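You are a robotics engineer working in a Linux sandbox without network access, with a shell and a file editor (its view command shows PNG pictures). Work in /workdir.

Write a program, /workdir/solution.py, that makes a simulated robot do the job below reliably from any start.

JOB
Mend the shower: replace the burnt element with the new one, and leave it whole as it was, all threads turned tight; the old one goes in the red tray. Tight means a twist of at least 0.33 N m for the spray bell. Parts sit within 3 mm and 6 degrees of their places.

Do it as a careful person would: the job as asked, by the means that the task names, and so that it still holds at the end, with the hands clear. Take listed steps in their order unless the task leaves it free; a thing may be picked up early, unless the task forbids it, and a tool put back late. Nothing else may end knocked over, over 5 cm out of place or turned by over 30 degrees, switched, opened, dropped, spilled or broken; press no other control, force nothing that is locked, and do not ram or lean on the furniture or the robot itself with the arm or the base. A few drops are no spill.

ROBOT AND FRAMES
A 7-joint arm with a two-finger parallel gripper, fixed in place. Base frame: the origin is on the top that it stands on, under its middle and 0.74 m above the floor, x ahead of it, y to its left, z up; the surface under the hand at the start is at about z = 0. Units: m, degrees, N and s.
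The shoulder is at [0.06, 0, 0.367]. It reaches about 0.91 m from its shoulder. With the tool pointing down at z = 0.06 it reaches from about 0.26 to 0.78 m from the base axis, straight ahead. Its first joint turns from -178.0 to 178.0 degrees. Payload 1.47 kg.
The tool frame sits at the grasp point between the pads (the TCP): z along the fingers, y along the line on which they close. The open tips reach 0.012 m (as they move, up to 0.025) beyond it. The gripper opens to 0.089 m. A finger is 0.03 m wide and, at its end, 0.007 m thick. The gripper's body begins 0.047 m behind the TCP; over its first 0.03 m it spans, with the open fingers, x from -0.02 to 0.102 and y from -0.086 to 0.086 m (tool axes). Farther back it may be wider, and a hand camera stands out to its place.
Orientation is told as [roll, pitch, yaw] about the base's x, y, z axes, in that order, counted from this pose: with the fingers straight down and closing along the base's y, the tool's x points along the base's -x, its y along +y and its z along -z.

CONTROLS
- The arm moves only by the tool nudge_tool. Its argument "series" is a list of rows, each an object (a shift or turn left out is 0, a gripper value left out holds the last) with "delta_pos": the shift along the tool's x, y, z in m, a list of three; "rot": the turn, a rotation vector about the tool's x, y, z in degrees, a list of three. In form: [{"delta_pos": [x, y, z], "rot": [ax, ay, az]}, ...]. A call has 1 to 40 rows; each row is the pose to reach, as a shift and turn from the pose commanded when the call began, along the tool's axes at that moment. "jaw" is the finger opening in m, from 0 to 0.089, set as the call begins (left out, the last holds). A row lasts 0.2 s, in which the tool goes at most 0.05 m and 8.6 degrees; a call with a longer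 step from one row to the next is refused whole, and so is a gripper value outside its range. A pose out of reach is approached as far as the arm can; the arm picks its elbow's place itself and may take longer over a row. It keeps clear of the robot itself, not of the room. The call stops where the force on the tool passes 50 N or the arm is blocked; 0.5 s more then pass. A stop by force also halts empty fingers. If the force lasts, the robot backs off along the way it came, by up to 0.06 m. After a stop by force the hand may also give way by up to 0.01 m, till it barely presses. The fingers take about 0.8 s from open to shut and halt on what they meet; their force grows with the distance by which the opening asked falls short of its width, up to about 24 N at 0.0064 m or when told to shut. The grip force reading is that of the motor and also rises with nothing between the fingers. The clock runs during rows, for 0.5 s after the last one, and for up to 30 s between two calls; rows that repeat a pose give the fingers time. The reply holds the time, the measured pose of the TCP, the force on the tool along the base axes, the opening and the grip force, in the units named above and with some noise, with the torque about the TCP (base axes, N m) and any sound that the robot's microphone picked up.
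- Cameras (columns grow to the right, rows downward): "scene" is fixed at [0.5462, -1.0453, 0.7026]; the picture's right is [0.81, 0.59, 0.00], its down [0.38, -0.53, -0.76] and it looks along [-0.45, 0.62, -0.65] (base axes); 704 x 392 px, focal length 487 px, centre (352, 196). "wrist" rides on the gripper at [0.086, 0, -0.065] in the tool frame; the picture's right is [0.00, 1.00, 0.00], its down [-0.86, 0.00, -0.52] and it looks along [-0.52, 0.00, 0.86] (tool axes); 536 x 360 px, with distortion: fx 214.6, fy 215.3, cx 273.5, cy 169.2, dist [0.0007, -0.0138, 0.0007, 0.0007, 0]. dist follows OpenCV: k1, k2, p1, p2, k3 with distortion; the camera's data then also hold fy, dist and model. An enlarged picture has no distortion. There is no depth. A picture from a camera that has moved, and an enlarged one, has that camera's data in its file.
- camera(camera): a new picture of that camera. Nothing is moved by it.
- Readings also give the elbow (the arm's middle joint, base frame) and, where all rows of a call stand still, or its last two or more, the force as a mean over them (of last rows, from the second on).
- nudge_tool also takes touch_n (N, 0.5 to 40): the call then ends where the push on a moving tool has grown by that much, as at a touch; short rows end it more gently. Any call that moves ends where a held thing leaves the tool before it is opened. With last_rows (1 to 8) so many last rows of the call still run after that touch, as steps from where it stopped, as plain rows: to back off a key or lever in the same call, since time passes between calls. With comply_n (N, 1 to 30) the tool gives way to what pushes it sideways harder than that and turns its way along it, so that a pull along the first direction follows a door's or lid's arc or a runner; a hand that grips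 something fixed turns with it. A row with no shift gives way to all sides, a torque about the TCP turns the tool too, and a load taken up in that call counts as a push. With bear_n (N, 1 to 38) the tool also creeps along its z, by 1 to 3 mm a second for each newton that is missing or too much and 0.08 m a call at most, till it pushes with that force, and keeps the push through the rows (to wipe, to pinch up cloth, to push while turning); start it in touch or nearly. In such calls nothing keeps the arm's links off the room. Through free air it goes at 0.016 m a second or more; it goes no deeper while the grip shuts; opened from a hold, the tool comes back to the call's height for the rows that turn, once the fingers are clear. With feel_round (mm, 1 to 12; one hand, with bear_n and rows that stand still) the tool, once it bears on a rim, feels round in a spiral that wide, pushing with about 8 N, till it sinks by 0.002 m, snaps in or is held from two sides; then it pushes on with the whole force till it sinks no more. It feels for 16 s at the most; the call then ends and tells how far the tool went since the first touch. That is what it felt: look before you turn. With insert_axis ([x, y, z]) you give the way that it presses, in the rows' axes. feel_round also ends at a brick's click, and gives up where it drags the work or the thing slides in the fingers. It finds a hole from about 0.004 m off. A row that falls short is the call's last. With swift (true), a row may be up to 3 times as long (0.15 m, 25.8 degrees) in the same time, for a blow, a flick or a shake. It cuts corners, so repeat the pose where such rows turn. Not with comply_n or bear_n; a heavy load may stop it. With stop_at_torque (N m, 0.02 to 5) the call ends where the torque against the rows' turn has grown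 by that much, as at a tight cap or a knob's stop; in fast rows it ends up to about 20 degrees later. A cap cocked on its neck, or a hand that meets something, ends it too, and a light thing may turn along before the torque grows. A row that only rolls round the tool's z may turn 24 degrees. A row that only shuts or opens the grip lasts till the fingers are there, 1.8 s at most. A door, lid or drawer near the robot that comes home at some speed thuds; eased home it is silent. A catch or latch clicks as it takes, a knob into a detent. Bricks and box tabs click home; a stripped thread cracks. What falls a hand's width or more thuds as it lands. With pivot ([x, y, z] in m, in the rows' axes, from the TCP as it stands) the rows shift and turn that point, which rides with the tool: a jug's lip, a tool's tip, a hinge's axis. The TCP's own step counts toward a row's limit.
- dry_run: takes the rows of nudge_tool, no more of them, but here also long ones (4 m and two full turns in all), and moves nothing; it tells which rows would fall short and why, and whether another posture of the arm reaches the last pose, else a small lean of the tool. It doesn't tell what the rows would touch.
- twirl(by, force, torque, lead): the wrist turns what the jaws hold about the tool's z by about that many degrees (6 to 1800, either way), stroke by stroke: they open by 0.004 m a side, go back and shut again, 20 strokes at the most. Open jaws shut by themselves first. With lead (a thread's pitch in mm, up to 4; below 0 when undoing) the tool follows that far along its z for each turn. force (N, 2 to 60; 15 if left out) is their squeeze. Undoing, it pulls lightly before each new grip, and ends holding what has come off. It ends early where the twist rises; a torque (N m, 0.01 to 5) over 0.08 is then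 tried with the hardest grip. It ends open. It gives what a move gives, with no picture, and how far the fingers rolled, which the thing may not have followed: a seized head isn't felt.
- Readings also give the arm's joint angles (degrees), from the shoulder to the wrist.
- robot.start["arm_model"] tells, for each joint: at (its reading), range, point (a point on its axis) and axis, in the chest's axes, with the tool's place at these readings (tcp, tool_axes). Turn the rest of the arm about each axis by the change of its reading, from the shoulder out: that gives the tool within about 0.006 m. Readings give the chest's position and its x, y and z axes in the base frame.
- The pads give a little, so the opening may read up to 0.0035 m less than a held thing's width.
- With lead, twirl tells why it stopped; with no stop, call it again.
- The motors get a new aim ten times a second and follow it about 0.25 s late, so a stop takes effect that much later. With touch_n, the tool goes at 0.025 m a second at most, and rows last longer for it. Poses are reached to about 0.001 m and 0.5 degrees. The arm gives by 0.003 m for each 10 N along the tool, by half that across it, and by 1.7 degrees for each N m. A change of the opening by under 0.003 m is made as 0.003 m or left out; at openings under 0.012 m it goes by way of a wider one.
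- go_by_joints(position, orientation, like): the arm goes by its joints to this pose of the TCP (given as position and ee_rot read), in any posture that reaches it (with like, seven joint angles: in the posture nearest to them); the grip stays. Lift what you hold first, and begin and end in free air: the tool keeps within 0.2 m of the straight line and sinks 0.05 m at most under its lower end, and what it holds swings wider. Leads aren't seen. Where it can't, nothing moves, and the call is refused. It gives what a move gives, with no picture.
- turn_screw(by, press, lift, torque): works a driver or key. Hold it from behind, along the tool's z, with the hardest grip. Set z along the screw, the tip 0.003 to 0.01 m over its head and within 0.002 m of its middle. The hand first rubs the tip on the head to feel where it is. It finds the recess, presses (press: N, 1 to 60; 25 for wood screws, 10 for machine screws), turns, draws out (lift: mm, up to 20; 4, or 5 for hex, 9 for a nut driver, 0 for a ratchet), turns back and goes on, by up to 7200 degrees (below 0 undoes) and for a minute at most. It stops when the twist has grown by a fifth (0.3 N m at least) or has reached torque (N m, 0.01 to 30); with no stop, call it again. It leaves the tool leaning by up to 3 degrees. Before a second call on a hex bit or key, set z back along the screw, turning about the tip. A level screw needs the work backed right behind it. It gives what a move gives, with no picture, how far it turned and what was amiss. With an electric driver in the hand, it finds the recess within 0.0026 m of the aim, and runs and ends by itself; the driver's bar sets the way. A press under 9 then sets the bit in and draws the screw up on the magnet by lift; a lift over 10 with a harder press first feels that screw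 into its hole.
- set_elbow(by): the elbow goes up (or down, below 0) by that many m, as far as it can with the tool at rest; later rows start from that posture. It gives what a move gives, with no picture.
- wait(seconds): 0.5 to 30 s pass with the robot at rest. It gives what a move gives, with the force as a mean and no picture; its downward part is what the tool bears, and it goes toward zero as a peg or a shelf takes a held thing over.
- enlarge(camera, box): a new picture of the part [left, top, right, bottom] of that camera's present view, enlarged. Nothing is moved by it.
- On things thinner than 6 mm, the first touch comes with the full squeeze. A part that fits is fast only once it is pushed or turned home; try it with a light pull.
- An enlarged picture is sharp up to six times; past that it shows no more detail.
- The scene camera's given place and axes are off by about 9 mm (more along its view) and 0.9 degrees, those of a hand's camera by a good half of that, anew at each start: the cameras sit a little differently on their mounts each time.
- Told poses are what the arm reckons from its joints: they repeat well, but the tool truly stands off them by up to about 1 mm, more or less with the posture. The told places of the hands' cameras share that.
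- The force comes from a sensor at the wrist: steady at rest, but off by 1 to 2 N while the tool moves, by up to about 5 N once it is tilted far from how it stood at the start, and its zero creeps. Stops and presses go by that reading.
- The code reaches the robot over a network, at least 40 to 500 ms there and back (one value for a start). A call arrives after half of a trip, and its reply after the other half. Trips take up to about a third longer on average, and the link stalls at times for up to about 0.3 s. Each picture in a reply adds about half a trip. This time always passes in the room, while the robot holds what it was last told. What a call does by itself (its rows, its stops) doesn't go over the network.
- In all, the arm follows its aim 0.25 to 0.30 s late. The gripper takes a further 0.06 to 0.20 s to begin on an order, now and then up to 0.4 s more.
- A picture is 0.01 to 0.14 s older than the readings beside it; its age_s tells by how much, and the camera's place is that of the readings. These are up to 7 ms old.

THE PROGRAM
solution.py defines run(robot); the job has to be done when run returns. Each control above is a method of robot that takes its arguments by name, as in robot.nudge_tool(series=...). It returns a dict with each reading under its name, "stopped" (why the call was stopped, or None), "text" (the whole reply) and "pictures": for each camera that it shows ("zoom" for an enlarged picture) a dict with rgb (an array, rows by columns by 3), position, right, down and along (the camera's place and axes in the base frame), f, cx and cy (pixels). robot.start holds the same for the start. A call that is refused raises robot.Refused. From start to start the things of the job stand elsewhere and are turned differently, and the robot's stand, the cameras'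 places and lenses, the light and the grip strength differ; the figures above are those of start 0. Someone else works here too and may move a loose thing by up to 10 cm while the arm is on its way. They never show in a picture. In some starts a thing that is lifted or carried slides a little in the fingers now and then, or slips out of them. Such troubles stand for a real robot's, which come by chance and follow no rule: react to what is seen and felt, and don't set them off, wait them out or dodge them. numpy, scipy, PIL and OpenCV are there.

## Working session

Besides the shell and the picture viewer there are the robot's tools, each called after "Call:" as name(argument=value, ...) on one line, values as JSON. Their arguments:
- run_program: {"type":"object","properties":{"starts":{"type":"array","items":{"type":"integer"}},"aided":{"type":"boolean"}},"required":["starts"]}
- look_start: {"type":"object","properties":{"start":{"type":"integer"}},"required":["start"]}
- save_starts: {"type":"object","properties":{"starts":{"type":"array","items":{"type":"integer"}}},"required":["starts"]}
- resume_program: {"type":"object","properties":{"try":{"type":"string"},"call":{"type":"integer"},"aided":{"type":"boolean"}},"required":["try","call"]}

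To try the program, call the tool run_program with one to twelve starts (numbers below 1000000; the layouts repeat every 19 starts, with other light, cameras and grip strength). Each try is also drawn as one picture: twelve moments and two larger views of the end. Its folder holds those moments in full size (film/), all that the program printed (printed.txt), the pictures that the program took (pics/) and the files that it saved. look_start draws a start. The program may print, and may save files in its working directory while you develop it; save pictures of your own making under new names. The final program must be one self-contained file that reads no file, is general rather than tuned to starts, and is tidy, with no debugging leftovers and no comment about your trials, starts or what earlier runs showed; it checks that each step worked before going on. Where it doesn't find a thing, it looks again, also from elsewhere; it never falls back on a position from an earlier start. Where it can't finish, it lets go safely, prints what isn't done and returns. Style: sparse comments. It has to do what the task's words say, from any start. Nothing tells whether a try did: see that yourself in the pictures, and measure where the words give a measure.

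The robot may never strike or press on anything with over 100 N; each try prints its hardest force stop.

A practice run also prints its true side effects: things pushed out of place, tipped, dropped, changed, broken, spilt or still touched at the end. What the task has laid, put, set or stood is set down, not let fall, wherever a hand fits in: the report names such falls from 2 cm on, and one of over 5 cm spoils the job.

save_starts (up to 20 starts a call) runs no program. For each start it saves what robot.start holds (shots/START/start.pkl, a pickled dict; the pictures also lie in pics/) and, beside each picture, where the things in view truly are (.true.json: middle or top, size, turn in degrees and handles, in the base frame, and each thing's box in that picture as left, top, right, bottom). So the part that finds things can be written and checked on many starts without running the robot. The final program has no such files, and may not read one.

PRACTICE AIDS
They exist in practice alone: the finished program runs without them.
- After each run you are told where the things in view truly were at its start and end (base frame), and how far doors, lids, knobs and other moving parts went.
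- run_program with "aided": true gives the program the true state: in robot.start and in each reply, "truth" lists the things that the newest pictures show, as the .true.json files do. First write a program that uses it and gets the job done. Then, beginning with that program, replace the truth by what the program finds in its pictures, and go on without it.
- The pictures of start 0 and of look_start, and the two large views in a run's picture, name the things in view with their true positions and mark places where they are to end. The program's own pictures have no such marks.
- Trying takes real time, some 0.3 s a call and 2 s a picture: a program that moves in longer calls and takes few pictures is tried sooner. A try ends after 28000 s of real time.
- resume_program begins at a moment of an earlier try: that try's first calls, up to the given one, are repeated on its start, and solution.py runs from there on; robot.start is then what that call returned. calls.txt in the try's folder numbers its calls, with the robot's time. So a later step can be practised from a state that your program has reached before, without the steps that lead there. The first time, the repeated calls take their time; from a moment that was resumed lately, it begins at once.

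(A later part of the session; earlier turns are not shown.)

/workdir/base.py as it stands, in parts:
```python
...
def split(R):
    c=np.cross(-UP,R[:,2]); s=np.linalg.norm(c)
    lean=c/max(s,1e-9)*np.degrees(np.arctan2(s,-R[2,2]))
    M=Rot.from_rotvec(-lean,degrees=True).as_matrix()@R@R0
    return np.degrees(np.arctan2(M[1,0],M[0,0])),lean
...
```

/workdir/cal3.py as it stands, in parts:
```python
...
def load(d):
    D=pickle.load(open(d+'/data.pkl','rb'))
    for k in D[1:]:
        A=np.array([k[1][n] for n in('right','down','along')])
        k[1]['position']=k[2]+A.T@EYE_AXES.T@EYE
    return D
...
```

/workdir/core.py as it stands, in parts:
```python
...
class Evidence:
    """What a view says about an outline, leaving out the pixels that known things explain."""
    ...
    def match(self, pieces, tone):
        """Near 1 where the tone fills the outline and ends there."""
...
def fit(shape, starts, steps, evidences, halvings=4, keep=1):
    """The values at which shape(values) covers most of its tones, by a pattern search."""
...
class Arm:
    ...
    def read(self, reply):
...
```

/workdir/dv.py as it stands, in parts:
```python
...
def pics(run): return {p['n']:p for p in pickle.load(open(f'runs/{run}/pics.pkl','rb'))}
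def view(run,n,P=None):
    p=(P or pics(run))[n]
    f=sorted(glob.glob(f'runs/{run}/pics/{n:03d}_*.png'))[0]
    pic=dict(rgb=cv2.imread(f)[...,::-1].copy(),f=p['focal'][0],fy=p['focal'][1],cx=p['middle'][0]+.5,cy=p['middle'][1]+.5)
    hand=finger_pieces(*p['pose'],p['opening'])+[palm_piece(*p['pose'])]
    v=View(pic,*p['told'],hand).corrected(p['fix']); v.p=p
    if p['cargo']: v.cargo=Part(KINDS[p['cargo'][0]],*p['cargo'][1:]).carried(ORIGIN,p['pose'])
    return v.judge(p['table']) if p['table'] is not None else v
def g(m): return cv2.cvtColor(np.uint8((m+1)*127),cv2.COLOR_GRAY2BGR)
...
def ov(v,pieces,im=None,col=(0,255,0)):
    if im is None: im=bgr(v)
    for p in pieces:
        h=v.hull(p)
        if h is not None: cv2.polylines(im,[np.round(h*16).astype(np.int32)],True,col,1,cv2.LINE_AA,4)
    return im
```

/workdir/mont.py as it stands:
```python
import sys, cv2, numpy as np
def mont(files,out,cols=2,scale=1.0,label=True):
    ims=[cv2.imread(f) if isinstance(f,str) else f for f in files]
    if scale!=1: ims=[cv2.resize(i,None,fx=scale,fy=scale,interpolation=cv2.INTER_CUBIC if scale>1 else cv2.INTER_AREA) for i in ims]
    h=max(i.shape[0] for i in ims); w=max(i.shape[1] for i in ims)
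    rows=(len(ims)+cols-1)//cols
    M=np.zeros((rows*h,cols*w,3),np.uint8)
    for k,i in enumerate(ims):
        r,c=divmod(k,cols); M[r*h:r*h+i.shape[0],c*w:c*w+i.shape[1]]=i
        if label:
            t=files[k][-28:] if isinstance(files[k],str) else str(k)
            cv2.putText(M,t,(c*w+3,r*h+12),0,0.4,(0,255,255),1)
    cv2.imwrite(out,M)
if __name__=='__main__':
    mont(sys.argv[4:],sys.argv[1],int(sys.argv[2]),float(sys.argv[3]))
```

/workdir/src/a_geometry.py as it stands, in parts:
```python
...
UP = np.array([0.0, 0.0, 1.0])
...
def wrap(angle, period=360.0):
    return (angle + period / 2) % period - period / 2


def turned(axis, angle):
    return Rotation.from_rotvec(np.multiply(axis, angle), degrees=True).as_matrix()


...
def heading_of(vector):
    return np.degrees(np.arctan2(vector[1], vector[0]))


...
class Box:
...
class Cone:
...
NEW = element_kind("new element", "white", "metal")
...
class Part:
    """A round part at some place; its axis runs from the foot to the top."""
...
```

```bash
cd /workdir && cat src/e_job.py
```

```text
# ---------------------------------------------------------------- grasps

@dataclass
class Grasp:
    pose: tuple
    width: float
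    cost: float
    opening: float = 0.0
    then: tuple = None

    def __post_init__(self):
        self.opening = self.opening or min(self.width + 0.02, OPEN)

    def backed(self, distance):
        return self.pose[0] - distance * self.pose[1][:, 2], self.pose[1]


def pinch(tips, axes, width):
    """The pose that puts the middle between the fingertips at a point."""
    return tips - tip_reach(width) * axes[:, 2], axes


def leaning(point, heading, lean):
    """Fingers down, but swung away from the robot by lean to reach farther."""
    return turned(direction(outward(point) - 90), lean) @ tool_axes(heading)


def top_grasp(part, heading, cost=0.0):
    kind = part.kind
    return Grasp(pinch(part.top - kind.grip_depth * UP, tool_axes(heading), kind.width), kind.width, cost)


def loose_grasps(part):
    """Ways to take a part as it lies or stands, to put it down the same way up."""
    kind, heading = part.kind, heading_of(part.axis)
    if 30 < part.tilt < 150:
        ways = [(part.foot + part.axis * height, heading + turn, width, 0.15 * rank)
                for rank, (height, width) in enumerate(kind.holds) for turn in (0, 180)]
        if kind is not BELL:
            ways += [(part.centre + direction(heading + 90) * shift, heading + turn, kind.length, 0.7 + 40 * abs(shift))
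                     for shift in (-0.006, 0, 0.006) for turn in (90, 270)]
    else:
        point = part.centre + (kind.length / 2 - kind.grip_depth + 0.011) * UP
        width = kind.width if part.tilt < 30 else 2 * kind.radius
        ways = [(point, outward(point) + spin, width, 0.0) for spin in range(-150, 151, 30)]
    for (point, camera, width, cost), pitch, roll, gap in itertools.product(
            ways, (0, -15, 15, -30, 30), (0, -10, 10), (0.02, 0.009)):
        axes = tool_axes(camera, pitch, roll)
        lowest = 0.0035 + 0.015 * abs(axes[2, 0]) + (width + gap + 0.014) / 2 * abs(axes[2, 1])
        depth = min(0.011, (point[2] - lowest) / -axes[2, 2])
        if depth > 0.002 and width + gap < OPEN:
            yield Grasp(pinch(point + depth * axes[:, 2], axes, width), width,
                        cost + abs(pitch) / 30 + abs(roll) / 10 + 30 * (0.02 - gap), width + gap)


def turning_grasps(part):
    """Slanting grasps from which a turn of the wrist stands a lying part up, or lays an upturned one down."""
    kind = part.kind
    lying = part.tilt < 150
    turn = part.tilt if lying else 180 - kind.lying_tilt
    pitch = turn / 2 + 7
    for heading in [heading_of(part.axis) + 180] if lying else outward(part.centre) + np.arange(-90, 91, 45):
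        axes = tool_axes(heading, pitch)
        tips = part.foot + part.axis * kind.waist
        tips = tips + axes[:, 2] * np.clip((tips[2] - 0.0155) / -axes[2, 2], -0.02, 0.008 * lying)
        start = pinch(tips, axes, kind.width)
        end = pinch(tips, tool_axes(heading, pitch - turn), kind.width)
        moved = part.carried(start, end)
        landed = Part.resting(kind, moved.centre, moved.tilt, heading_of(moved.axis))
        if abs(spin_of(*start)) < 112:
            yield Grasp(start, kind.width, 0.0, then=(end[0] + landed.centre - moved.centre, end[1]))


# ---------------------------------------------------------------- the workbench

class Bench:
    """What stands where, and the moves that any part needs."""

    MAP = np.stack(np.meshgrid(*[np.arange(-1, 1, 0.01)] * 2, [0.0]), -1)[:, :, 0]

    def __init__(self, robot):
        self.robot, self.arm = robot, Arm(robot)
        self.shower, self.tray = None, None
        self.fixed = []
        self.parts = {}
        self.bare = np.zeros(self.MAP.shape[:2], bool)

    def known(self, *without):
        things = [thing for thing in (self.tray, *self.parts.values()) if thing and thing not in without]
        return self.fixed + [piece for thing in things for piece in thing.pieces]

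    def evidence(self, view, *without):
        return Evidence(view, self.known(*without) + STAND)

    def note_bare_table(self, view):
        u, v = np.moveaxis(view.project(self.MAP).astype(np.float32), -1, 0)
        table = np.float32((view.tones["table"] > 0) & self.evidence(view).open)
        self.bare |= (cv2.remap(table, u, v, cv2.INTER_LINEAR) > 0.9) & (view.depth(self.MAP) > 0.05)

    def spots(self, radius, cost):
        """Places on the bare table with room round them, the cheapest first."""
        bare = cv2.morphologyEx(np.uint8(self.bare), cv2.MORPH_CLOSE, np.ones((3, 3)))
        room = cv2.distanceTransform(bare, cv2.DIST_L2, 5)[::2, ::2].ravel() * 0.01
        places = self.MAP[::2, ::2].reshape(-1, 3)
        reach = np.hypot(*(places - SHOULDER)[:, :2].T)
        room = np.minimum(room, distance_to(self.known() + STAND, places + 0.01 * UP)) - radius
        usable = (room > 0.035) & (reach > 0.33) & (reach < 0.66)
        places, crowding = places[usable], 3 * np.maximum(0.075 - room[usable], 0)
        return places[np.argsort([cost(place) for place in places] + crowding)]

    def travel(self, pose):
        """Up, across at the lowest clear height, and down."""
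        arm, obstacles = self.arm, self.known()
        lowest = max(arm.aim[0][2], pose[0][2])
        for height in np.arange(lowest, max(lowest, 0.42) + 0.005, 0.01):
            above = at_height(arm.aim[0], height), arm.aim[1]
            across = path(above, (at_height(pose[0], height), pose[1]), 0.03, spin=arm.spin)
            gaps = (clearance(p, arm.opening, obstacles, arm.held(p)) for p in across)
            if all(gap > 0.015 or gap == -1 for gap in gaps):
                break
        rise = path(arm.aim, above) if height > arm.aim[0][2] + 0.002 else []
        sink = path(across[-1], pose, 0.025) if height > pose[0][2] else []
        arm.follow(rise + across + sink)

    def hover(self, point, distance, *without):
        """Goes where the wrist camera has an open view of a point."""
        obstacles, options = self.known(*without) + STAND, []
        for spin, lean, extra in itertools.product(range(-135, 136, 45), (0, 15, 30, 45), (0, 0.06, 0.18)):
            axes = leaning(point, outward(point) + spin, lean)
            pose = point - (distance + extra) * axes[:, 2], axes
            if clearance(pose, OPEN, self.known()) > 0.015:
                sight = distance_to(obstacles, np.linspace(point, pose[0] + axes @ EYE, 12)[1:]).min()
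                options.append((lean / 40 + 6 * extra + abs(spin - self.arm.spin) / 400 + abs(spin) / 400
                                - 40 * min(sight, 0.04), pose))
        if not options:
            raise Setback("there is no place to look from")
        self.arm.jaw(OPEN)
        self.travel(min(options, key=lambda option: option[0])[1])

    def lookouts(self, place):
        """Wide views of a place, then of the table round it."""
        ring = [at_height(place, 0) + 0.2 * direction(outward(place) + a) for a in (0, 120, 240)]
        stands = [(place, 0.13), (place, 0.28)] + [(p, 0.28) for p in ring]
        for point, distance in stands:
            try:
                self.hover(point, distance, *self.parts.values())
            except Setback:
                continue
            yield self.glance()

    def glance(self):
        """A wide view, with the places of the loose things in it brought up to date."""
        view = self.arm.look()
        self.note_bare_table(view)
        return view

    def inspect(self, part):
        """The part's pose from a close-up, or None if it isn't there."""
        view = self.arm.look(part.centre, 2.2 * max(part.kind.length, 2 * part.kind.radius))
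        self.closeup = self.evidence(view, self.parts.get(part.kind))
        seen, match = fit_part(part.kind, self.closeup, part.centre)
        if match > 0.45:
            self.parts[part.kind] = seen
            return seen
        return None

    def find(self, kind):
        last = self.parts.get(kind)
        near = last.centre if last else self.shower
        for view in self.lookouts(at_height(near, kind.length / 2)):
            for guess, _ in spot_parts(kind, self.evidence(view, last), near)[:3]:
                if part := self.inspect(guess):
                    return part
        raise Setback(f"the {kind.name} isn't found")

    def find_tray(self):
        for view in self.lookouts(self.tray.centre if self.tray else self.shower):
            tray, match = spot_tray(self.evidence(view, self.tray))
            if match > 0.5:
                self.tray = tray
                return tray
        raise Setback("the red tray isn't found")

    def choose(self, part, grasps, least=0.002):
        """The best of the grasps that the hand can get to, or None."""
        obstacles, best = self.known(self.parts.get(part.kind)), (np.inf, None)
        for grasp in sorted(grasps, key=lambda g: g.cost):
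            spin = spin_of(*grasp.pose)
            cost = grasp.cost + abs(spin) / 600 + abs(spin - self.arm.spin) / 600
            if cost >= best[0] or abs(spin) > 152:
                continue
            poses = [grasp.pose, grasp.backed(0.025), grasp.backed(0.05)]
            if grasp.then:
                poses += path(*[(p + 0.05 * UP, axes) for p, axes in (grasp.pose, grasp.then)], turn=25) + [grasp.then]
            gap = min(clearance(grasp.pose, grasp.width, obstacles),
                      *(clearance(pose, grasp.opening, obstacles) for pose in poses))
            cost += 150 * max(0.008 - gap, 0)
            if gap > least and cost < best[0] and clearance(grasp.pose, grasp.width + 0.005, part.pieces) > 0.001:
                best = cost, grasp
        return best[1]

    def close_on(self, part, grasp):
        """From the pose before a grasp: in, shut and check."""
        arm = self.arm
        arm.jaw(grasp.opening)
        near = grasp.backed(part.kind.grip_depth + 0.008)
        arm.move(near)
        if arm.feel(grasp.pose[0] - arm.position, 6):
            arm.move(near)
            raise Setback(f"the fingers met something at the {part.kind.name}")
        arm.grip(part, grasp.width)
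        self.parts.pop(part.kind, None)

    def take(self, part, grasps, least=0.002):
        """Picks a loose part up, after a last look from just before it."""
        grasp = self.choose(part, grasps(part), least)
        for _ in range(3):
            if grasp is None:
                raise Setback(f"the hand can't get at the {part.kind.name}")
            self.travel(grasp.backed(0.05))
            earlier, part = grasp, self.inspect(part)
            if part is None:
                raise Setback("the part is no longer where it was seen")
            grasp = self.choose(part, grasps(part), least)
            if grasp and apart(grasp.pose[0], earlier.pose[0]) < 0.008 and angle_between(grasp.pose[1], earlier.pose[1]) < 5:
                self.close_on(part, grasp)
                return grasp
        raise Setback(f"the {part.kind.name} keeps moving")

    def let_go(self, back=0.05):
        part = self.arm.held()
        if part:
            self.parts[part.kind] = part
        self.arm.jaw(self.arm.opening + 0.018)
        self.arm.shift(-back * self.arm.aim[1][:, 2], 0.012)

    def set_down(self, pose):
        """Lowers the held part at a pose of the hand till it rests, and lets go."""
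        above = pose[0] + 0.022 * UP, pose[1]
        self.travel(above)
        if not self.arm.feel(-0.032 * UP):
            raise Setback("nothing was there to set the part on")
        self.let_go()

    def poses_at(self, place, floor=0.0, turns=range(-180, 180, 30), lean=0.0):
        """Poses of the hand that rest the held part at a place, the least turn of the wrist first."""
        arm, poses = self.arm, []
        for turn in turns:
            axes = turned(direction(outward(place) - 90), lean) @ turned(UP, turn) @ arm.aim[1]
            part = arm.held((np.zeros(3), axes))
            rested = Part.resting(part.kind, place, part.tilt, heading_of(part.axis), floor)
            poses.append((rested.centre - part.centre, axes))
        poses = [pose for pose in poses if abs(spin_of(*pose)) < 150]
        return sorted(poses, key=lambda pose: abs(spin_of(*pose) - arm.spin) + 0.5 * abs(spin_of(*pose)))

    def park(self):
        """Sets the held part down on a free spot, out of the way of the others."""
        part = self.arm.held()
        others = [other.centre for other in self.parts.values()]

        def cost(place):
            crowding = sum(max(0.11 + part.kind.radius - apart(place, other), 0) for other in others)
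            return apart(place, self.shower) + 3 * crowding

        for place in self.spots(part.kind.radius, cost)[:40]:
            for pose in self.poses_at(place):
                if clearance(pose, OPEN, self.known()) > 0.015:
                    return self.set_down(pose)
        raise Setback(f"there is no room for the {part.kind.name}")

    def lay_out(self):
        """Lays the held part where there is room to stand it up."""
        start = self.arm.held()

        def cost(place):
            return apart(place, start.centre) + apart(place, self.shower) + 2 * abs(apart(place, SHOULDER) - 0.5)

        for place, spin in itertools.product(self.spots(start.kind.radius, cost)[:120], (90, -90, 60, -60)):
            turn = outward(place) + spin + 180 - heading_of(start.axis)
            for pose in self.poses_at(place, turns=[turn]):
                part = self.arm.held(pose)
                if self.choose(part, turning_grasps(part), 0.025) and clearance(pose, OPEN, self.known()) > 0.01:
                    return self.set_down(pose)
        raise Setback(f"there is no room to turn the {start.kind.name}")

    def upright(self, kind):
        """Finds a loose part and stands it up if need be."""
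        for _ in range(6):
            part = self.find(kind)
            if part.tilt < 30:
                return part
            if self.choose(part, turning_grasps(part), 0.015):
                grasp = self.take(part, turning_grasps, 0.01)
                self.arm.shift(0.05 * UP, 0.012)
                self.arm.move((grasp.then[0] + 0.04 * UP, grasp.then[1]))
                self.set_down(grasp.then)
            else:
                self.take(part, loose_grasps)
                self.arm.shift(0.03 * UP, 0.012)
                self.lay_out()
        raise Setback(f"the {kind.name} won't stand")


# ---------------------------------------------------------------- the job

class Repair(Bench):
    STROKE = 280.0

    def seated(self, kind, raised=0.0):
        return Part.resting(kind, self.shower, floor=SEAT + raised)

    def over_shower(self, z, spin=0.0):
        return at_height(self.shower, z), tool_axes(outward(self.shower) + spin)

    def shower_guesses(self):
        yield from spot_showers(Evidence(scene_view(self.robot.start["pictures"]["scene"]), STAND))[:3]
        arm = self.arm
        first = outward(arm.position)
        for swing in (0, 35, 70, 105, 70, 35, 0, -35, -70, -105):
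            heading = np.clip(first + swing, -160, 160)
            arm.move((at_height(SHOULDER + 0.55 * direction(heading), 0.38), tool_axes(heading)))
            view = arm.look()
            yield from spot_showers(Evidence(view.judge(view.table_colour(view.within_reach())), STAND))[:2]

    def sight_shower(self, guess):
        """Views from high above a guess, which only the shower's holes confirm."""
        arm, self.shower = self.arm, guess
        if forearm(*self.over_shower(0.33)) is None:
            raise Setback("out of reach")
        wide, close = [], []
        for spin in np.array([120, 0, -120]) * (1 if arm.spin > 0 else -1):
            arm.move(self.over_shower(0.33, spin))
            wide.append(arm.look())
            if not close:
                arm.table = wide[0].table_colour(wide[0].within_reach())
                places = spot_showers(Evidence(wide[0].judge(arm.table), STAND), [guess])
                self.shower = next((place for place in places if apart(place, guess) < 0.1), guess)
            close.append(arm.look(self.seated(BELL).top, 0.09))
            spray_holes(close[-1], self.seated(BELL).top)
        return wide, close

    def survey(self):
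        """Finds the shower, sets the wrist camera true on its holes, and maps what stands round it."""
        arm = self.arm
        arm.jaw(OPEN)
        arm.shift(max(0.33 - arm.position[2], 0) * UP)
        for guess in self.shower_guesses():
            with contextlib.suppress(Setback):
                wide, close = self.sight_shower(guess)
                arm.fix, face = calibrate(close, self.seated(BELL).top, arm.fix)
                break
        else:
            raise Setback("the shower isn't found")
        self.shower = at_height(face, 0)
        for spin in np.array([120, 0, -120]) * (1 if arm.spin > 0 else -1):
            arm.move(self.over_shower(0.185, spin))
            close.append(arm.look(face, 0.075))
        arm.fix, face = calibrate(close, face, arm.fix)
        self.shower = at_height(face, 0)
        self.map_bench([view.corrected(arm.fix) for view in wide])

    def map_bench(self, views):
        self.fixed, self.parts = body_pieces(self.shower), {BELL: self.seated(BELL)}
        self.fixed += block_pieces(self.shower, fit_block(self.shower, [self.evidence(view) for view in views]))
        self.fixed += fit_leaflet(self.shower, [self.evidence(view) for view in views])
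        tray, match = max((spot_tray(self.evidence(view)) for view in views), key=lambda found: found[1])
        self.tray = tray if match > 0.5 else None
        found = [f for view in views for f in spot_parts(NEW, self.evidence(view), self.shower)[:1] if f[1] > 0.5]
        if found:
            self.parts[NEW] = max(found, key=lambda f: f[1])[0]
        for view in views:
            self.note_bare_table(view)
        if not self.tray:
            self.find_tray()
        if not found:
            self.find(NEW)

    def touch_top(self, kind, spin=0.0, most=0.012):
        """How far the top of what is in the shower stands above the place of a part's top."""
        arm = self.arm
        level = self.seated(kind).top[2] + tip_reach(0)
        self.travel(self.over_shower(level + most + 0.003, spin))
        arm.jaw(0)
        return arm.position[2] - level if arm.feel(-(most + 0.007) * UP) else None

    def leave_top(self):
        self.arm.shift(0.02 * UP)

    def grip_seated(self, kind, spin=0.0, raised=0.0):
        part = self.seated(kind, raised)
        grasp = top_grasp(part, outward(self.shower) + spin)
        self.travel(grasp.backed(kind.grip_depth + 0.015))
        self.close_on(part, grasp)

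    def regrip_bell(self, spin):
        arm, bell = self.arm, self.arm.held()
        height = arm.position[2]
        arm.jaw(0.068)
        self.parts[BELL] = bell
        arm.roll(arm.spin - spin - 10, 23)
        arm.move(self.over_shower(height, spin))
        arm.grip(bell, BELL.width)
        del self.parts[BELL]

    def holds_fast(self):
        """Whether the part in the fingers resists a light pull."""
        arm = self.arm
        before = arm.force[2]
        arm.shift(0.004 * UP, rest=2)
        fast = arm.force[2] < before - 4
        arm.shift(-0.004 * UP * fast)
        return fast

    def unscrew(self):
        arm = self.arm
        for stroke in range(8):
            if not self.holds_fast():
                return
            if stroke:
                self.regrip_bell(-self.STROKE / 2)
            arm.roll(-self.STROKE, 14, LEAD)
        raise Setback("the bell doesn't come loose")

    def lift_out(self):
        arm = self.arm
        arm.shift(0.012 * UP, 0.003)
        inner = {BELL: COVER, COVER: BURNT}.get(arm.cargo.kind)
        top = SEAT + inner.length if inner else NECK_TOP
        arm.shift((top + 0.015 - arm.held().foot[2]) * UP, 0.012)
        if inner:
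            self.parts[inner] = self.seated(inner)

    def take_off(self, kind, spin=0.0):
        """Grips the part if it is on the shower; tells whether it is."""
        if apart(self.parts[kind].centre, self.shower) > 0.04:
            return False
        self.parts[kind] = self.seated(kind)
        raised = self.touch_top(kind, spin)
        self.leave_top()
        if raised is None:
            return False
        self.tops.setdefault(kind, raised)
        self.grip_seated(kind, spin, raised)
        return True

    def bell_off(self):
        if not self.take_off(BELL, -self.STROKE / 2):
            self.parts[COVER] = self.seated(COVER)
            return self.find(BELL)
        self.unscrew()
        self.lift_out()
        self.park()

    def cover_off(self):
        if not self.take_off(COVER):
            self.parts[BURNT] = self.seated(BURNT)
            return self.find(COVER)
        self.lift_out()
        self.park()

    def burnt_out(self):
        self.find_tray()
        if self.take_off(BURNT):
            self.lift_out()
        else:
            self.take(self.find(BURNT), loose_grasps)
            self.arm.shift(0.03 * UP, 0.012)
        for lean in range(0, 46, 5):
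            for pose in self.poses_at(self.tray.centre, TRAY_FLOOR, lean=lean):
                if clearance(pose, 0.045, self.known(self.tray)) > 0.01:
                    self.set_down(pose)
                    return
        raise Setback("the tray is out of reach")

    def tab_grasps(self, part):
        heading = tab_heading(part, self.closeup)
        if heading is None:
            raise Setback("the element's tabs aren't seen")
        return [top_grasp(part, heading + turn) for turn in (0, 180)]

    def element_in(self):
        arm = self.arm
        self.travel(self.over_shower(0.125))
        blade, heading, match = fit_blade(self.shower, Evidence(arm.look(self.shower + SEAT * UP, 0.05)))
        if match < 0.6:
            raise Setback("the contact isn't seen")
        self.take(self.upright(NEW), self.tab_grasps)
        arm.shift(0.03 * UP, 0.012)
        arm.look(arm.held().centre, 0.07)
        spin = wrap(heading - outward(self.shower), 180)
        self.lower_onto(spin, NECK_TOP + 0.015, BLADE_TOP + 0.004)
        self.let_go(0.03)
        self.touch_top(NEW, spin)
        self.press_home()
        self.leave_top()

    def press_home(self):
        arm = self.arm
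        for _ in range(25):
            arm.shift(np.r_[arm.force[:2] * 0.0002, -0.002], rest=2)
            if "snap" in arm.text or arm.force[2] > 40:
                break
        arm.shift(UP * arm.force[2] / 2000)

    def lower_onto(self, spin, clear, near):
        """Carries the held part over the shower with its foot at the clear height, and feels it down."""
        arm = self.arm
        axes = tool_axes(outward(self.shower) + spin)
        foot = arm.held((np.zeros(3), axes)).foot
        self.travel((at_height(self.shower, clear) - foot, axes))
        arm.look(arm.held().centre, 0.1)
        for z in (near + 0.005, near, SEAT - 0.004):
            if arm.feel(at_height(self.shower, z) - arm.held().foot, 4):
                break
        return arm.held().foot[2] - SEAT

    def standing_grasps(self, part):
        return [top_grasp(part, outward(part.centre) + spin) for spin in range(-150, 151, 30)]

    def cover_on(self):
        self.take(self.upright(COVER), self.standing_grasps)
        self.arm.shift(0.03 * UP, 0.012)
        self.arm.look(self.arm.held().centre, 0.1)
        self.lower_onto(0, SEAT + NEW.length + 0.018, NECK_TOP)
        self.parts.pop(NEW)
        self.let_go(0.03)
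        self.touch_top(COVER)
        self.leave_top()

    def bell_on(self):
        arm = self.arm
        self.take(self.upright(BELL), self.standing_grasps)
        arm.shift(0.03 * UP, 0.012)
        self.arm.look(self.arm.held().top, 0.1)
        self.lower_onto(self.STROKE / 2, SEAT + COVER.length + 0.018, NECK_TOP + 0.005)
        self.parts.pop(COVER)
        for stroke in range(8):
            arm.shift(-0.0015 * UP)
            arm.roll(self.STROKE, 12, LEAD, stop_at_torque=0.15)
            if arm.stopped:
                break
            self.regrip_bell(self.STROKE / 2)
        self.regrip_bell(60)
        zero = arm.twist
        for _ in range(40):
            arm.roll(2)
            if arm.twist - zero > TWIST_WANTED:
                break
        self.let_go(0.03)
        self.touch_top(BELL)
        self.leave_top()

    def attempt(self, step):
        for _ in range(3):
            try:
                step()
                return True
            except Slipped as slip:
                self.parts[slip.part.kind] = slip.part
                self.arm.jaw(OPEN)
                self.arm.shift(0.03 * UP)
                self.arm.look()
                self.robot.camera(camera="scene")
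            except Setback:
                if self.arm.cargo:
                    return False
                self.arm.shift(0.05 * UP)
        return False


def run(robot):
    job = Repair(robot)
    job.tops = {}
    for step in (job.survey, job.bell_off, job.cover_off, job.burnt_out, job.element_in, job.cover_on, job.bell_on):
        if not job.attempt(step):
            print("failed", step)
            return
    job.arm.move(job.over_shower(0.33))
```

```bash
cd /workdir && cat src/z_dev.py dv.py lg.sh; ls runs | tail -30; ls runs/014_start1 runs/014_start1/pics | head -80
```

```text
# ================================================================ DEV
import pickle as _pickle, traceback as _tb, time as _time
np.set_printoptions(precision=4, suppress=True, linewidth=200)
_LOG = []; _PICS = []; _ST = {'n': 0, 't': 0}
def _log(*a): _LOG.append(' '.join(str(x) for x in a))
def _say(*a): _log('##', *a); print(f"[{_ST['t']:.0f}s c{_ST['n']}]", *a)
class _Robot:
    def __init__(s, r): s.r = r; s.start = r.start; s.Refused = r.Refused; s.truth = {}
    def __getattr__(s, name):
        def call(**k):
            _ST['n'] += 1
            r = getattr(s.r, name)(**k)
            for t in r.get('truth', []) or []: s.truth[t['name']] = t
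            if 'position' in r and name not in ('enlarge', 'camera'):
                _ST['t'] = r['time']
                skip = ('joints allow', 'stopped', 'elbow', 'chest', 'time', 'position', 'ee_rot', 'wrist_force', 'torque', 'opening', 'gripper_force', 'joint angles', 'mean force')
                ex = [x for x in r['text'].split('\n') if not x.startswith(skip)]
                o = {a: b for a, b in k.items() if a != 'series'}
                _log(_ST['n'], r['time'], name[:3], len(k.get('series', [])), o or '', r['position'], r['ee_rot'], 'F', r.get('mean force', r['wrist_force']), 'T', r['torque'][2], 'o', r['opening'], 'q', [int(x) for x in r['joint angles']], (r['stopped'] or '').replace('stopped in row','S').replace('the force on the tool changed by as much as was asked','touch').replace('; the commanded pose is now the measured one','')[:90], *ex)
            else: _log(_ST['n'], name, k)
            return r
        return call
def _short(x):
    if isinstance(x, Part): return f"<{x.kind.name} {np.round(x.centre*1000,1)} t{x.tilt:.0f} h{heading_of(x.axis):.0f}>"
    if isinstance(x, Kind): return x.name
    if isinstance(x, Tray): return f"<tray {np.round(x.centre*1000)}>"
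    if isinstance(x, Grasp): return f"<grasp w{x.width} o{x.opening:.3f} c{x.cost:.2f} spin{spin_of(*x.pose):.0f} lean{np.linalg.norm(lean_and_heading(x.pose[1])[0]):.0f}>"
    if isinstance(x, (float, np.floating)): return f"{x:.4f}"
    if isinstance(x, np.ndarray) and x.size <= 6: return str(x)
    if isinstance(x, (tuple, list)) and len(x) < 5: return '(' + ','.join(_short(y) for y in x) + ')'
    if isinstance(x, (int, bool, str, type(None), np.bool_)): return str(x)
    return '.'
def _trace(owner, name, loud=False):
    f = owner[name] if isinstance(owner, dict) else getattr(owner, name, None)
    if f is None: return
    def g(*a, **k):
        if not isinstance(owner, dict): _log('>>', name, *[_short(x) for x in a[1:]])
        try: r = f(*a, **k)
        except Setback as e:
            if not getattr(e, 'told', 0): e.told = 1; _say('SETBACK in', name, e, _short(e.part) if hasattr(e, 'part') else '')
            raise
        if r is not None: _log('<<', name, _short(r))
        return r
    if isinstance(owner, dict): owner[name] = g
    else: setattr(owner, name, g)
for _n in ('fit_part', 'fit_blade', 'tab_heading', 'calibrate', 'spot_tray', 'spot_showers', 'fit_held'):
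    if _n in globals(): _trace(globals(), _n)
for _c in (Bench, Repair):
    for _n, _f in list(vars(_c).items()):
        if callable(_f) and _n not in ('__init__', 'known', 'evidence', 'note_bare_table', 'spots', 'choose', 'poses_at', 'seated', 'over_shower', 'lookouts', 'shower_guesses', 'standing_grasps', 'leave_top'): _trace(_c, _n)
_look = Arm.look
def _look2(s, *a, **k):
    v = _look(s, *a, **k)
    _PICS.append(dict(n=_ST['n'], told=v.told, focal=v.focal, middle=v.middle, fix=s.fix.copy(), table=s.table, pose=s.pose, opening=s.opening, cargo=s.cargo and (s.cargo.kind.name, s.cargo.centre, s.cargo.axis), truth=dict(s.robot.truth), args=a))
    return v
Arm.look = _look2
_run = run
def run(robot):
    try: _run(_Robot(robot))
    except Exception as e:
        _say('ENDED', repr(e))
        if not isinstance(e, Setback): print(_tb.format_exc()[-700:])
    open('log.txt', 'w').write('\n'.join(_LOG)); _pickle.dump(_PICS, open('pics.pkl', 'wb'))
from core import *
import pickle,glob,json
from mont import mont
np.set_printoptions(precision=4,suppress=True,linewidth=200)
KINDS={k.name:k for k in (NEW,BURNT,COVER,BELL)}
def pics(run): return {p['n']:p for p in pickle.load(open(f'runs/{run}/pics.pkl','rb'))}
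def view(run,n,P=None):
    p=(P or pics(run))[n]
    f=sorted(glob.glob(f'runs/{run}/pics/{n:03d}_*.png'))[0]
    pic=dict(rgb=cv2.imread(f)[...,::-1].copy(),f=p['focal'][0],fy=p['focal'][1],cx=p['middle'][0]+.5,cy=p['middle'][1]+.5)
    hand=finger_pieces(*p['pose'],p['opening'])+[palm_piece(*p['pose'])]
    v=View(pic,*p['told'],hand).corrected(p['fix']); v.p=p
    if p['cargo']: v.cargo=Part(KINDS[p['cargo'][0]],*p['cargo'][1:]).carried(ORIGIN,p['pose'])
    return v.judge(p['table']) if p['table'] is not None else v
def g(m): return cv2.cvtColor(np.uint8((m+1)*127),cv2.COLOR_GRAY2BGR)
def bgr(v): return v.rgb[...,::-1].copy()
def ov(v,pieces,im=None,col=(0,255,0)):
    if im is None: im=bgr(v)
    for p in pieces:
        h=v.hull(p)
        if h is not None: cv2.polylines(im,[np.round(h*16).astype(np.int32)],True,col,1,cv2.LINE_AA,4)
    return im
#!/bin/bash
# lg.sh run from to : compact log between call numbers
awk -v a=$2 -v b=${3:-9999} '{if ($1 ~ /^[0-9]+$/) n=$1; if (n>=a && n<=b) print}' /workdir/runs/$1/log.txt | sed -e 's/, / /g' -e "s/'//g" -e 's/ nud / /' -e 's/ q \[[-0-9]* [-0-9]* \([-0-9]*\) [-0-9]* \([-0-9]*\) \([-0-9]*\) \([-0-9]*\)\]/ q \1,\2,\3,\4/' | cut -c1-${W:-190}
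010_start0
011_start0
012_start0
012_start1
012_start10
012_start12
012_start15
012_start16
012_start17
012_start4
012_start5
012_start6
012_start7
012_start8
013_start0
013_start10
013_start7
013_start8
014_start0
014_start1
014_start10
014_start11
014_start2
014_start3
014_start4
014_start5
014_start6
014_start7
014_start8
014_start9
runs/014_start1:
calls.txt
film
film.png
log.txt
pics
pics.pkl
printed.txt
solution.py

runs/014_start1/pics:
000_scene.json
000_scene.png
000_wrist.json
000_wrist.png
003_zoom.json
003_zoom.png
004_zoom.json
004_zoom.png
007_zoom.json
007_zoom.png
008_zoom.json
008_zoom.png
010_zoom.json
010_zoom.png
011_zoom.json
011_zoom.png
014_zoom.json
014_zoom.png
016_zoom.json
016_zoom.png
019_zoom.json
019_zoom.png
095_zoom.json
095_zoom.png
116_zoom.json
116_zoom.png
119_zoom.json
119_zoom.png
120_zoom.json
120_zoom.png
122_zoom.json
122_zoom.png
137_zoom.json
137_zoom.png
138_zoom.json
138_zoom.png
140_zoom.json
140_zoom.png
155_zoom.json
155_zoom.png
156_zoom.json
156_zoom.png
159_zoom.json
159_zoom.png
162_zoom.json
162_zoom.png
163_zoom.json
163_zoom.png
166_zoom.json
166_zoom.png
168_zoom.json
168_zoom.png
169_zoom.json
169_zoom.png
```

```bash
cd /workdir && python3 - <<'E'
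s=open('dv.py').read()
s=s.replace("""def pics(run): return {p['n']:p for p in pickle.load(open(f'runs/{run}/pics.pkl','rb'))}""","""def pics(run):
    P=pickle.load(open(f'runs/{run}/pics.pkl','rb')); F=sorted(glob.glob(f'runs/{run}/pics/*_zoom.png'))
    for p,f in zip(P,F[len(F)-len(P):]): p['file']=f
    return {p['n']:p for p in P}""").replace("""f=sorted(glob.glob(f'runs/{run}/pics/{n:03d}_*.png'))[0]""","f=p['file']")
open('dv.py','w').write(s)
E
cat mont.py; for s in 1 2 5 11 6 7 8 0; do echo == $s; grep -n -B3 -A1 "tab_heading\|tabs aren" runs/014_start$s/log.txt | grep -v "^--" | cut -c1-150 | grep "enlarge\|tab" | head -8; done; python3 -c "
from dv import *
print(list(pics('014_start1')))"
```

```text
import sys, cv2, numpy as np
def mont(files,out,cols=2,scale=1.0,label=True):
    ims=[cv2.imread(f) if isinstance(f,str) else f for f in files]
    if scale!=1: ims=[cv2.resize(i,None,fx=scale,fy=scale,interpolation=cv2.INTER_CUBIC if scale>1 else cv2.INTER_AREA) for i in ims]
    h=max(i.shape[0] for i in ims); w=max(i.shape[1] for i in ims)
    rows=(len(ims)+cols-1)//cols
    M=np.zeros((rows*h,cols*w,3),np.uint8)
    for k,i in enumerate(ims):
        r,c=divmod(k,cols); M[r*h:r*h+i.shape[0],c*w:c*w+i.shape[1]]=i
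        if label:
            t=files[k][-28:] if isinstance(files[k],str) else str(k)
            cv2.putText(M,t,(c*w+3,r*h+12),0,0.4,(0,255,255),1)
    cv2.imwrite(out,M)
if __name__=='__main__':
    mont(sys.argv[4:],sys.argv[1],int(sys.argv[2]),float(sys.argv[3]))
== 1
273->> tab_grasps <new element [ 434.1 -442.1   24. ] t0 h-0>
274:## SETBACK in tab_grasps the element's tabs aren't seen 
298->> tab_grasps <new element [ 433.9 -442.1   24. ] t0 h-0>
299:## SETBACK in tab_grasps the element's tabs aren't seen 
323->> tab_grasps <new element [ 434.2 -442.    24. ] t0 h-0>
324:## SETBACK in tab_grasps the element's tabs aren't seen 
== 2
282->> tab_grasps <new element [ 156.  -502.1   24. ] t0 h-0>
283:## SETBACK in tab_grasps the element's tabs aren't seen 
308->> tab_grasps <new element [ 155.9 -502.2   24. ] t0 h-0>
309:## SETBACK in tab_grasps the element's tabs aren't seen 
335->> tab_grasps <new element [ 155.5 -501.3   24. ] t0 h-0>
336:## SETBACK in tab_grasps the element's tabs aren't seen 
== 5
277->> tab_grasps <new element [-122.9 -456.8   24. ] t0 h-0>
278:## SETBACK in tab_grasps the element's tabs aren't seen 
304->> tab_grasps <new element [-123.3 -456.6   24. ] t0 h-0>
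305:## SETBACK in tab_grasps the element's tabs aren't seen 
331->> tab_grasps <new element [-123.3 -456.8   24. ] t0 h-0>
332:## SETBACK in tab_grasps the element's tabs aren't seen 
== 11
354->> tab_grasps <new element [ -82.2 -476.3   24. ] t0 h-0>
355:## SETBACK in tab_grasps the element's tabs aren't seen 
379->> tab_grasps <new element [ -81.9 -476.1   24. ] t0 h-0>
380:<< tab_heading -150.4828
381-<< tab_grasps (<grasp w0.0245 o0.044 c0.00 spin-44 lean0>,<grasp w0.0245 o0.044 c0.00 spin136 lean0>)
388->> tab_grasps <new element [ -82.4 -476.6   24. ] t0 h-0>
389:## SETBACK in tab_grasps the element's tabs aren't seen 
== 6
273->> tab_grasps <new element [ -17. -500.   24.] t0 h-0>
274:## SETBACK in tab_grasps the element's tabs aren't seen 
298->> tab_grasps <new element [ -17.3 -500.1   24. ] t0 h-0>
299:<< tab_heading -152.3378
300-<< tab_grasps (<grasp w0.0245 o0.044 c0.00 spin-54 lean0>,<grasp w0.0245 o0.044 c0.00 spin126 lean0>)
307->> tab_grasps <new element [ -17.3 -500.1   24. ] t0 h-0>
308:<< tab_heading -152.5676
309-<< tab_grasps (<grasp w0.0245 o0.044 c0.00 spin-54 lean0>,<grasp w0.0245 o0.044 c0.00 spin126 lean0>)
== 7
322->> tab_grasps <new element [ -48.3 -492.2   24. ] t0 h-0>
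323:## SETBACK in tab_grasps the element's tabs aren't seen 
348->> tab_grasps <new element [ -48.3 -491.9   24. ] t0 h-0>
349:<< tab_heading -189.4746
350-<< tab_grasps (<grasp w0.0245 o0.044 c0.00 spin-87 lean0>,<grasp w0.0245 o0.044 c0.00 spin93 lean0>)
357->> tab_grasps <new element [ -48.8 -491.9   24. ] t0 h-0>
358:<< tab_heading 169.5877
359-<< tab_grasps (<grasp w0.0245 o0.044 c0.00 spin-88 lean0>,<grasp w0.0245 o0.044 c0.00 spin92 lean0>)
== 8
277->> tab_grasps <new element [ 237.9 -481.1   24. ] t0 h-0>
278:## SETBACK in tab_grasps the element's tabs aren't seen 
304->> tab_grasps <new element [ 237.6 -481.6   24. ] t0 h-0>
305:<< tab_heading -10.3202
306-<< tab_grasps (<grasp w0.0245 o0.044 c0.00 spin59 lean0>,<grasp w0.0245 o0.044 c0.00 spin-121 lean0>)
313->> tab_grasps <new element [ 238.6 -481.1   24. ] t0 h-0>
314:<< tab_heading -10.1459
315-<< tab_grasps (<grasp w0.0245 o0.044 c0.00 spin59 lean0>,<grasp w0.0245 o0.044 c0.00 spin-121 lean0>)
== 0
280->> tab_grasps <new element [  19.  -561.8   24. ] t0 h-0>
281:<< tab_heading -36.7074
282-<< tab_grasps (<grasp w0.0245 o0.044 c0.00 spin57 lean0>,<grasp w0.0245 o0.044 c0.00 spin-123 lean0>)
289->> tab_grasps <new element [  19.  -561.8   24. ] t0 h-0>
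290:<< tab_heading -36.1775
291-<< tab_grasps (<grasp w0.0245 o0.044 c0.00 spin58 lean0>,<grasp w0.0245 o0.044 c0.00 spin-122 lean0>)
[3, 4, 6, 7, 9, 10, 12, 14, 16, 75, 92, 95, 96, 98, 110, 111, 113, 126, 127, 130, 132, 133, 136, 138, 139]
```

```bash
cd /workdir && cat > t_tabs.py <<'E'
from dv import *
import re
ims=[]
for s in (1,2,5,11,6,7,8,0):
    run=f'014_start{s}'; P=pics(run); L=open(f'runs/{run}/log.txt').read().split('\n'); last=None; k=0
    for l in L:
        m=re.match(r'(\d+) enlarge',l)
        if m: last=int(m[1])
        m=re.match(r'>> tab_grasps <new element \[(.*)\]',l)
        if m and k<(2 if s in (0,6) else 1):
            k+=1
            c=np.array(m[1].split(),float)/1000; v=view(run,last,P); e=Part(NEW,c)
            ims+= [ov(v,e.pieces[:1]), g(v.tones['brass'])]
mont(ims,'v/tabs.png',4,0.7)
E
python3 t_tabs.py
```

```text
(no output)
```

View /workdir/v/tabs.png

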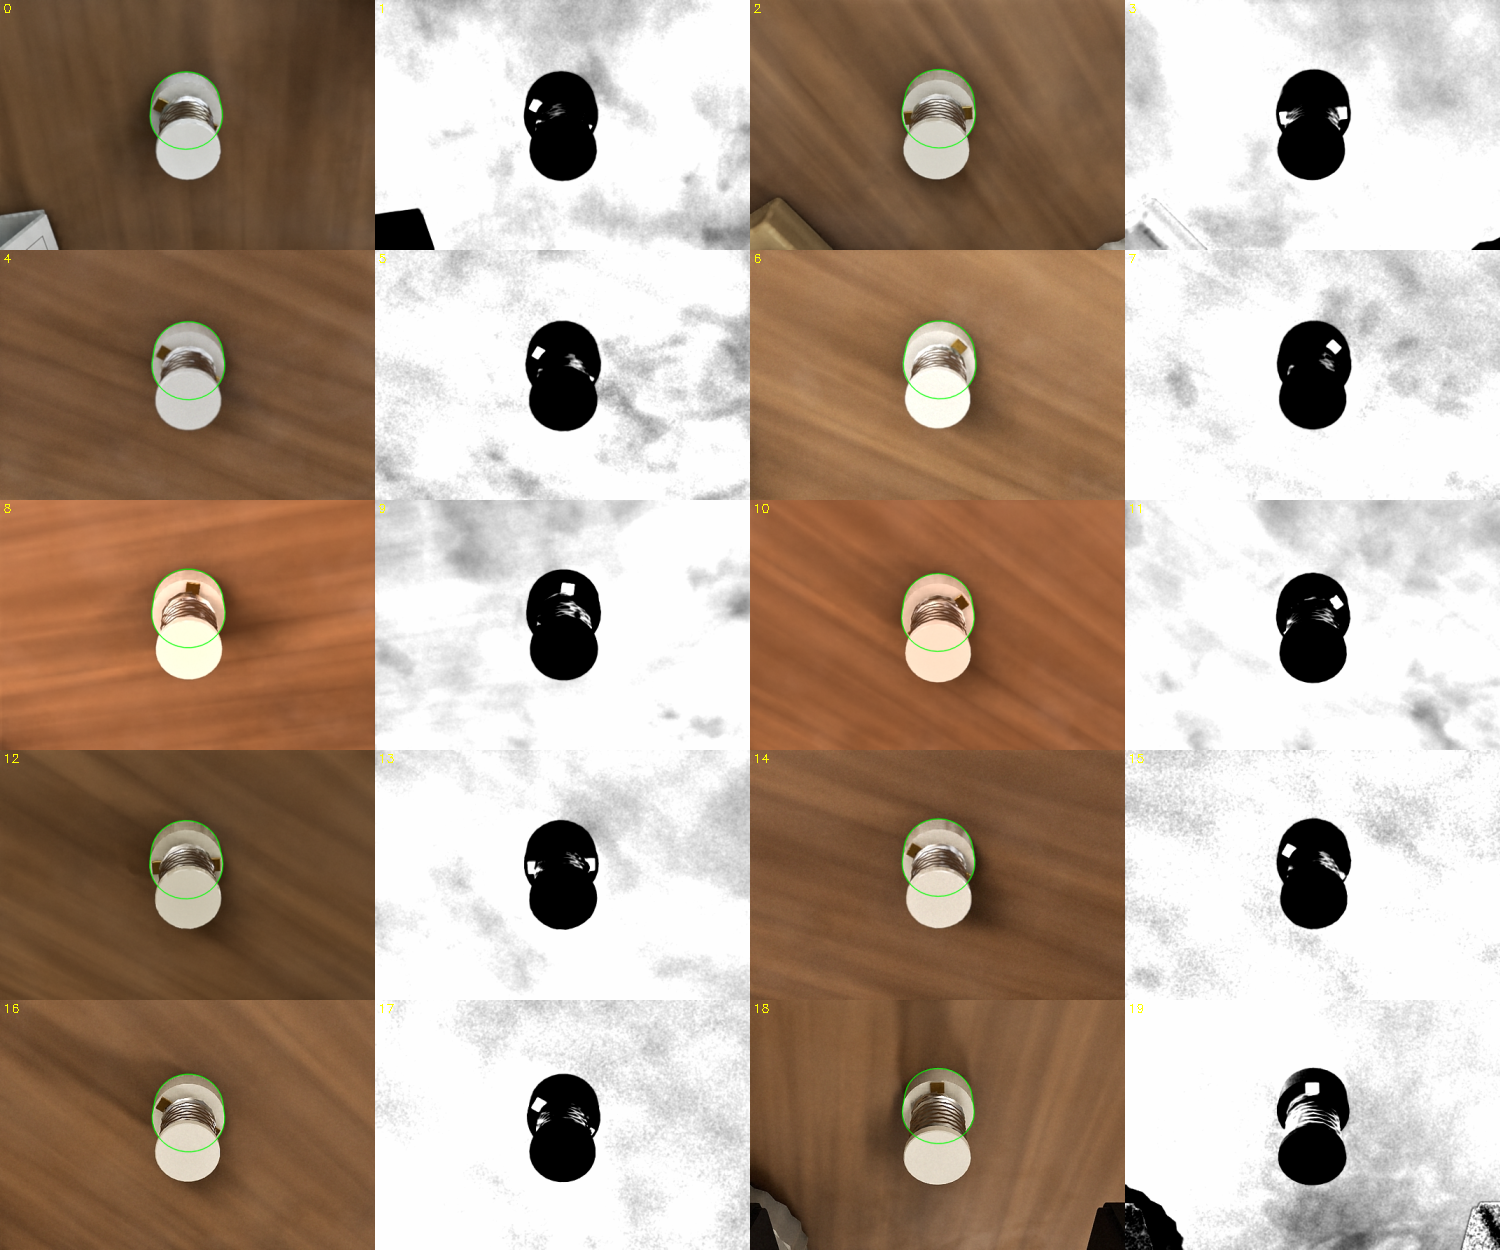

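```bash
cd /workdir && cat > t_tabs.py <<'E'
from dv import *
import re
ims=[]
D=[]
for s in (1,2,5,11,6,7,8,0):
    run=f'014_start{s}'; P=pics(run); L=open(f'runs/{run}/log.txt').read().split('\n'); last=None; k=0
    for l in L:
        m=re.match(r'(\d+) enlarge',l)
        if m: last=int(m[1])
        m=re.match(r'>> tab_grasps <new element \[(.*)\]',l)
        if m:
            c=np.array(m[1].split(),float)/1000; v=view(run,last,P); e=Part(NEW,c); D.append((s,last,v,e))
def tabs(e,h,r0,r1,w,z0,z1):
    axes=turned(UP,h)
    return [Box(e.foot,axes,[(side*r0,side*r1),(-w,w),(z0,z1)],'brass') for side in (-1,1)]+[Cone(e.foot,e.axis,0.0165,NEW.length,0.012,0.0128)]
if __name__=='__main__':
  for s,n,v,e in D:
    ev=Evidence(v); f=heading_of(v.position-e.foot)
    val,sc=fit(lambda x:tabs(e,x[0],0.0115,0.015,0.0022,0.0135,0.0142),[[f+a] for a in range(-90,90,6)],[3],[ev],3)
    val2,sc2=fit(lambda x:tabs(e,x[0],x[1],x[2],x[3],x[4]-0.0003,x[4]),[[val[0],0.0115,0.015,0.0022,0.0138]],[3,.0005,.0005,.0005,.0005],[ev],3)
    t=v.p['truth'].get('new element') or v.p['truth']
    print(s,n,round(wrap(val[0]-f,180)),val,round(sc),val2[0].round(1),val2[1:]*1000,round(sc2))
    if len(ims)<12 and n in [d[1] for d in D if d[0]==s][:2]:
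        im=ov(v,tabs(e,val[0],0.0115,0.015,0.0022,0.0135,0.0142)); ims.append(cv2.resize(im[80:280,190:350],None,fx=2,fy=2))
  mont(ims,'v/tabs.png',4)
  print(t)
E
python3 t_tabs.py
```

```text
1 127 61 [15.0816] 127 15.1 [10.75 14.5   2.45 14.05] 158
1 133 62 [14.1621] 136 14.9 [11.5   14.625  2.575 14.425] 166
1 139 62 [14.2469] 113 14.2 [11.5 14.5  2.7 14.8] 164
2 128 -82 [-165.2339] 199 -163.7 [10.5   14.625  2.7   13.925] 246
2 134 -81 [-164.8255] 187 -164.1 [11.625 14.5    2.7   14.05 ] 242
2 140 -81 [-164.7238] 195 -164.0 [10.5   14.625  2.825 13.675] 251
5 129 58 [-52.8597] 131 -52.9 [10.875 14.5    2.45  14.175] 167
5 135 60 [-52.2435] 125 -52.2 [11.    14.375  2.45  13.425] 162
5 141 60 [-52.6785] 133 -52.7 [10.625 14.5    2.45  13.925] 163
11 160 -41 [-149.8218] 109 -151.3 [10.75  14.     2.825 13.05 ] 171
11 166 -40 [-150.4768] 147 -150.5 [11.125 14.5    2.575 14.05 ] 192
11 168 3 [-150.6445] 102 -151.4 [10.    13.875  2.575 14.05 ] 180
6 127 -9 [-152.9079] 138 -152.9 [10.875 14.5    2.575 14.55 ] 199
6 133 -53 [-151.583] 159 -151.6 [11.5   14.75   2.575 14.3  ] 190
6 135 1 [-151.8222] 139 -152.6 [10.75  14.5    2.575 14.3  ] 217
7 144 -89 [-188.246] 208 -189.0 [11.625 14.625  2.7   14.05 ] 265
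7 150 89 [-190.2341] 228 -188.7 [11.    14.625  2.7   13.425] 275
7 152 -4 [168.1147] 190 170.4 [11.  15.   2.7 14.3] 251
8 129 59 [-10.0035] 143 -10.0 [11.125 14.375  2.7   13.8  ] 182
8 135 58 [-10.3239] 142 -10.3 [11.   14.75  2.7  14.3 ] 181
8 137 -1 [-10.9074] 164 -11.7 [ 8.875 13.375  2.825 11.3  ] 221
0 128 59 [-37.4447] 157 -37.4 [11.5   14.75   2.825 14.425] 202
0 130 2 [-36.1606] 207 -35.4 [10.    15.     2.825 13.675] 275
{'name': 'new element', 'centre': [0.02, -0.562, 0.024], 'size': [0.032, 0.032, 0.048], 'yaw': -36.0, 'tilt': 0, 'foot_top_z': [0.0, 0.048]}
```

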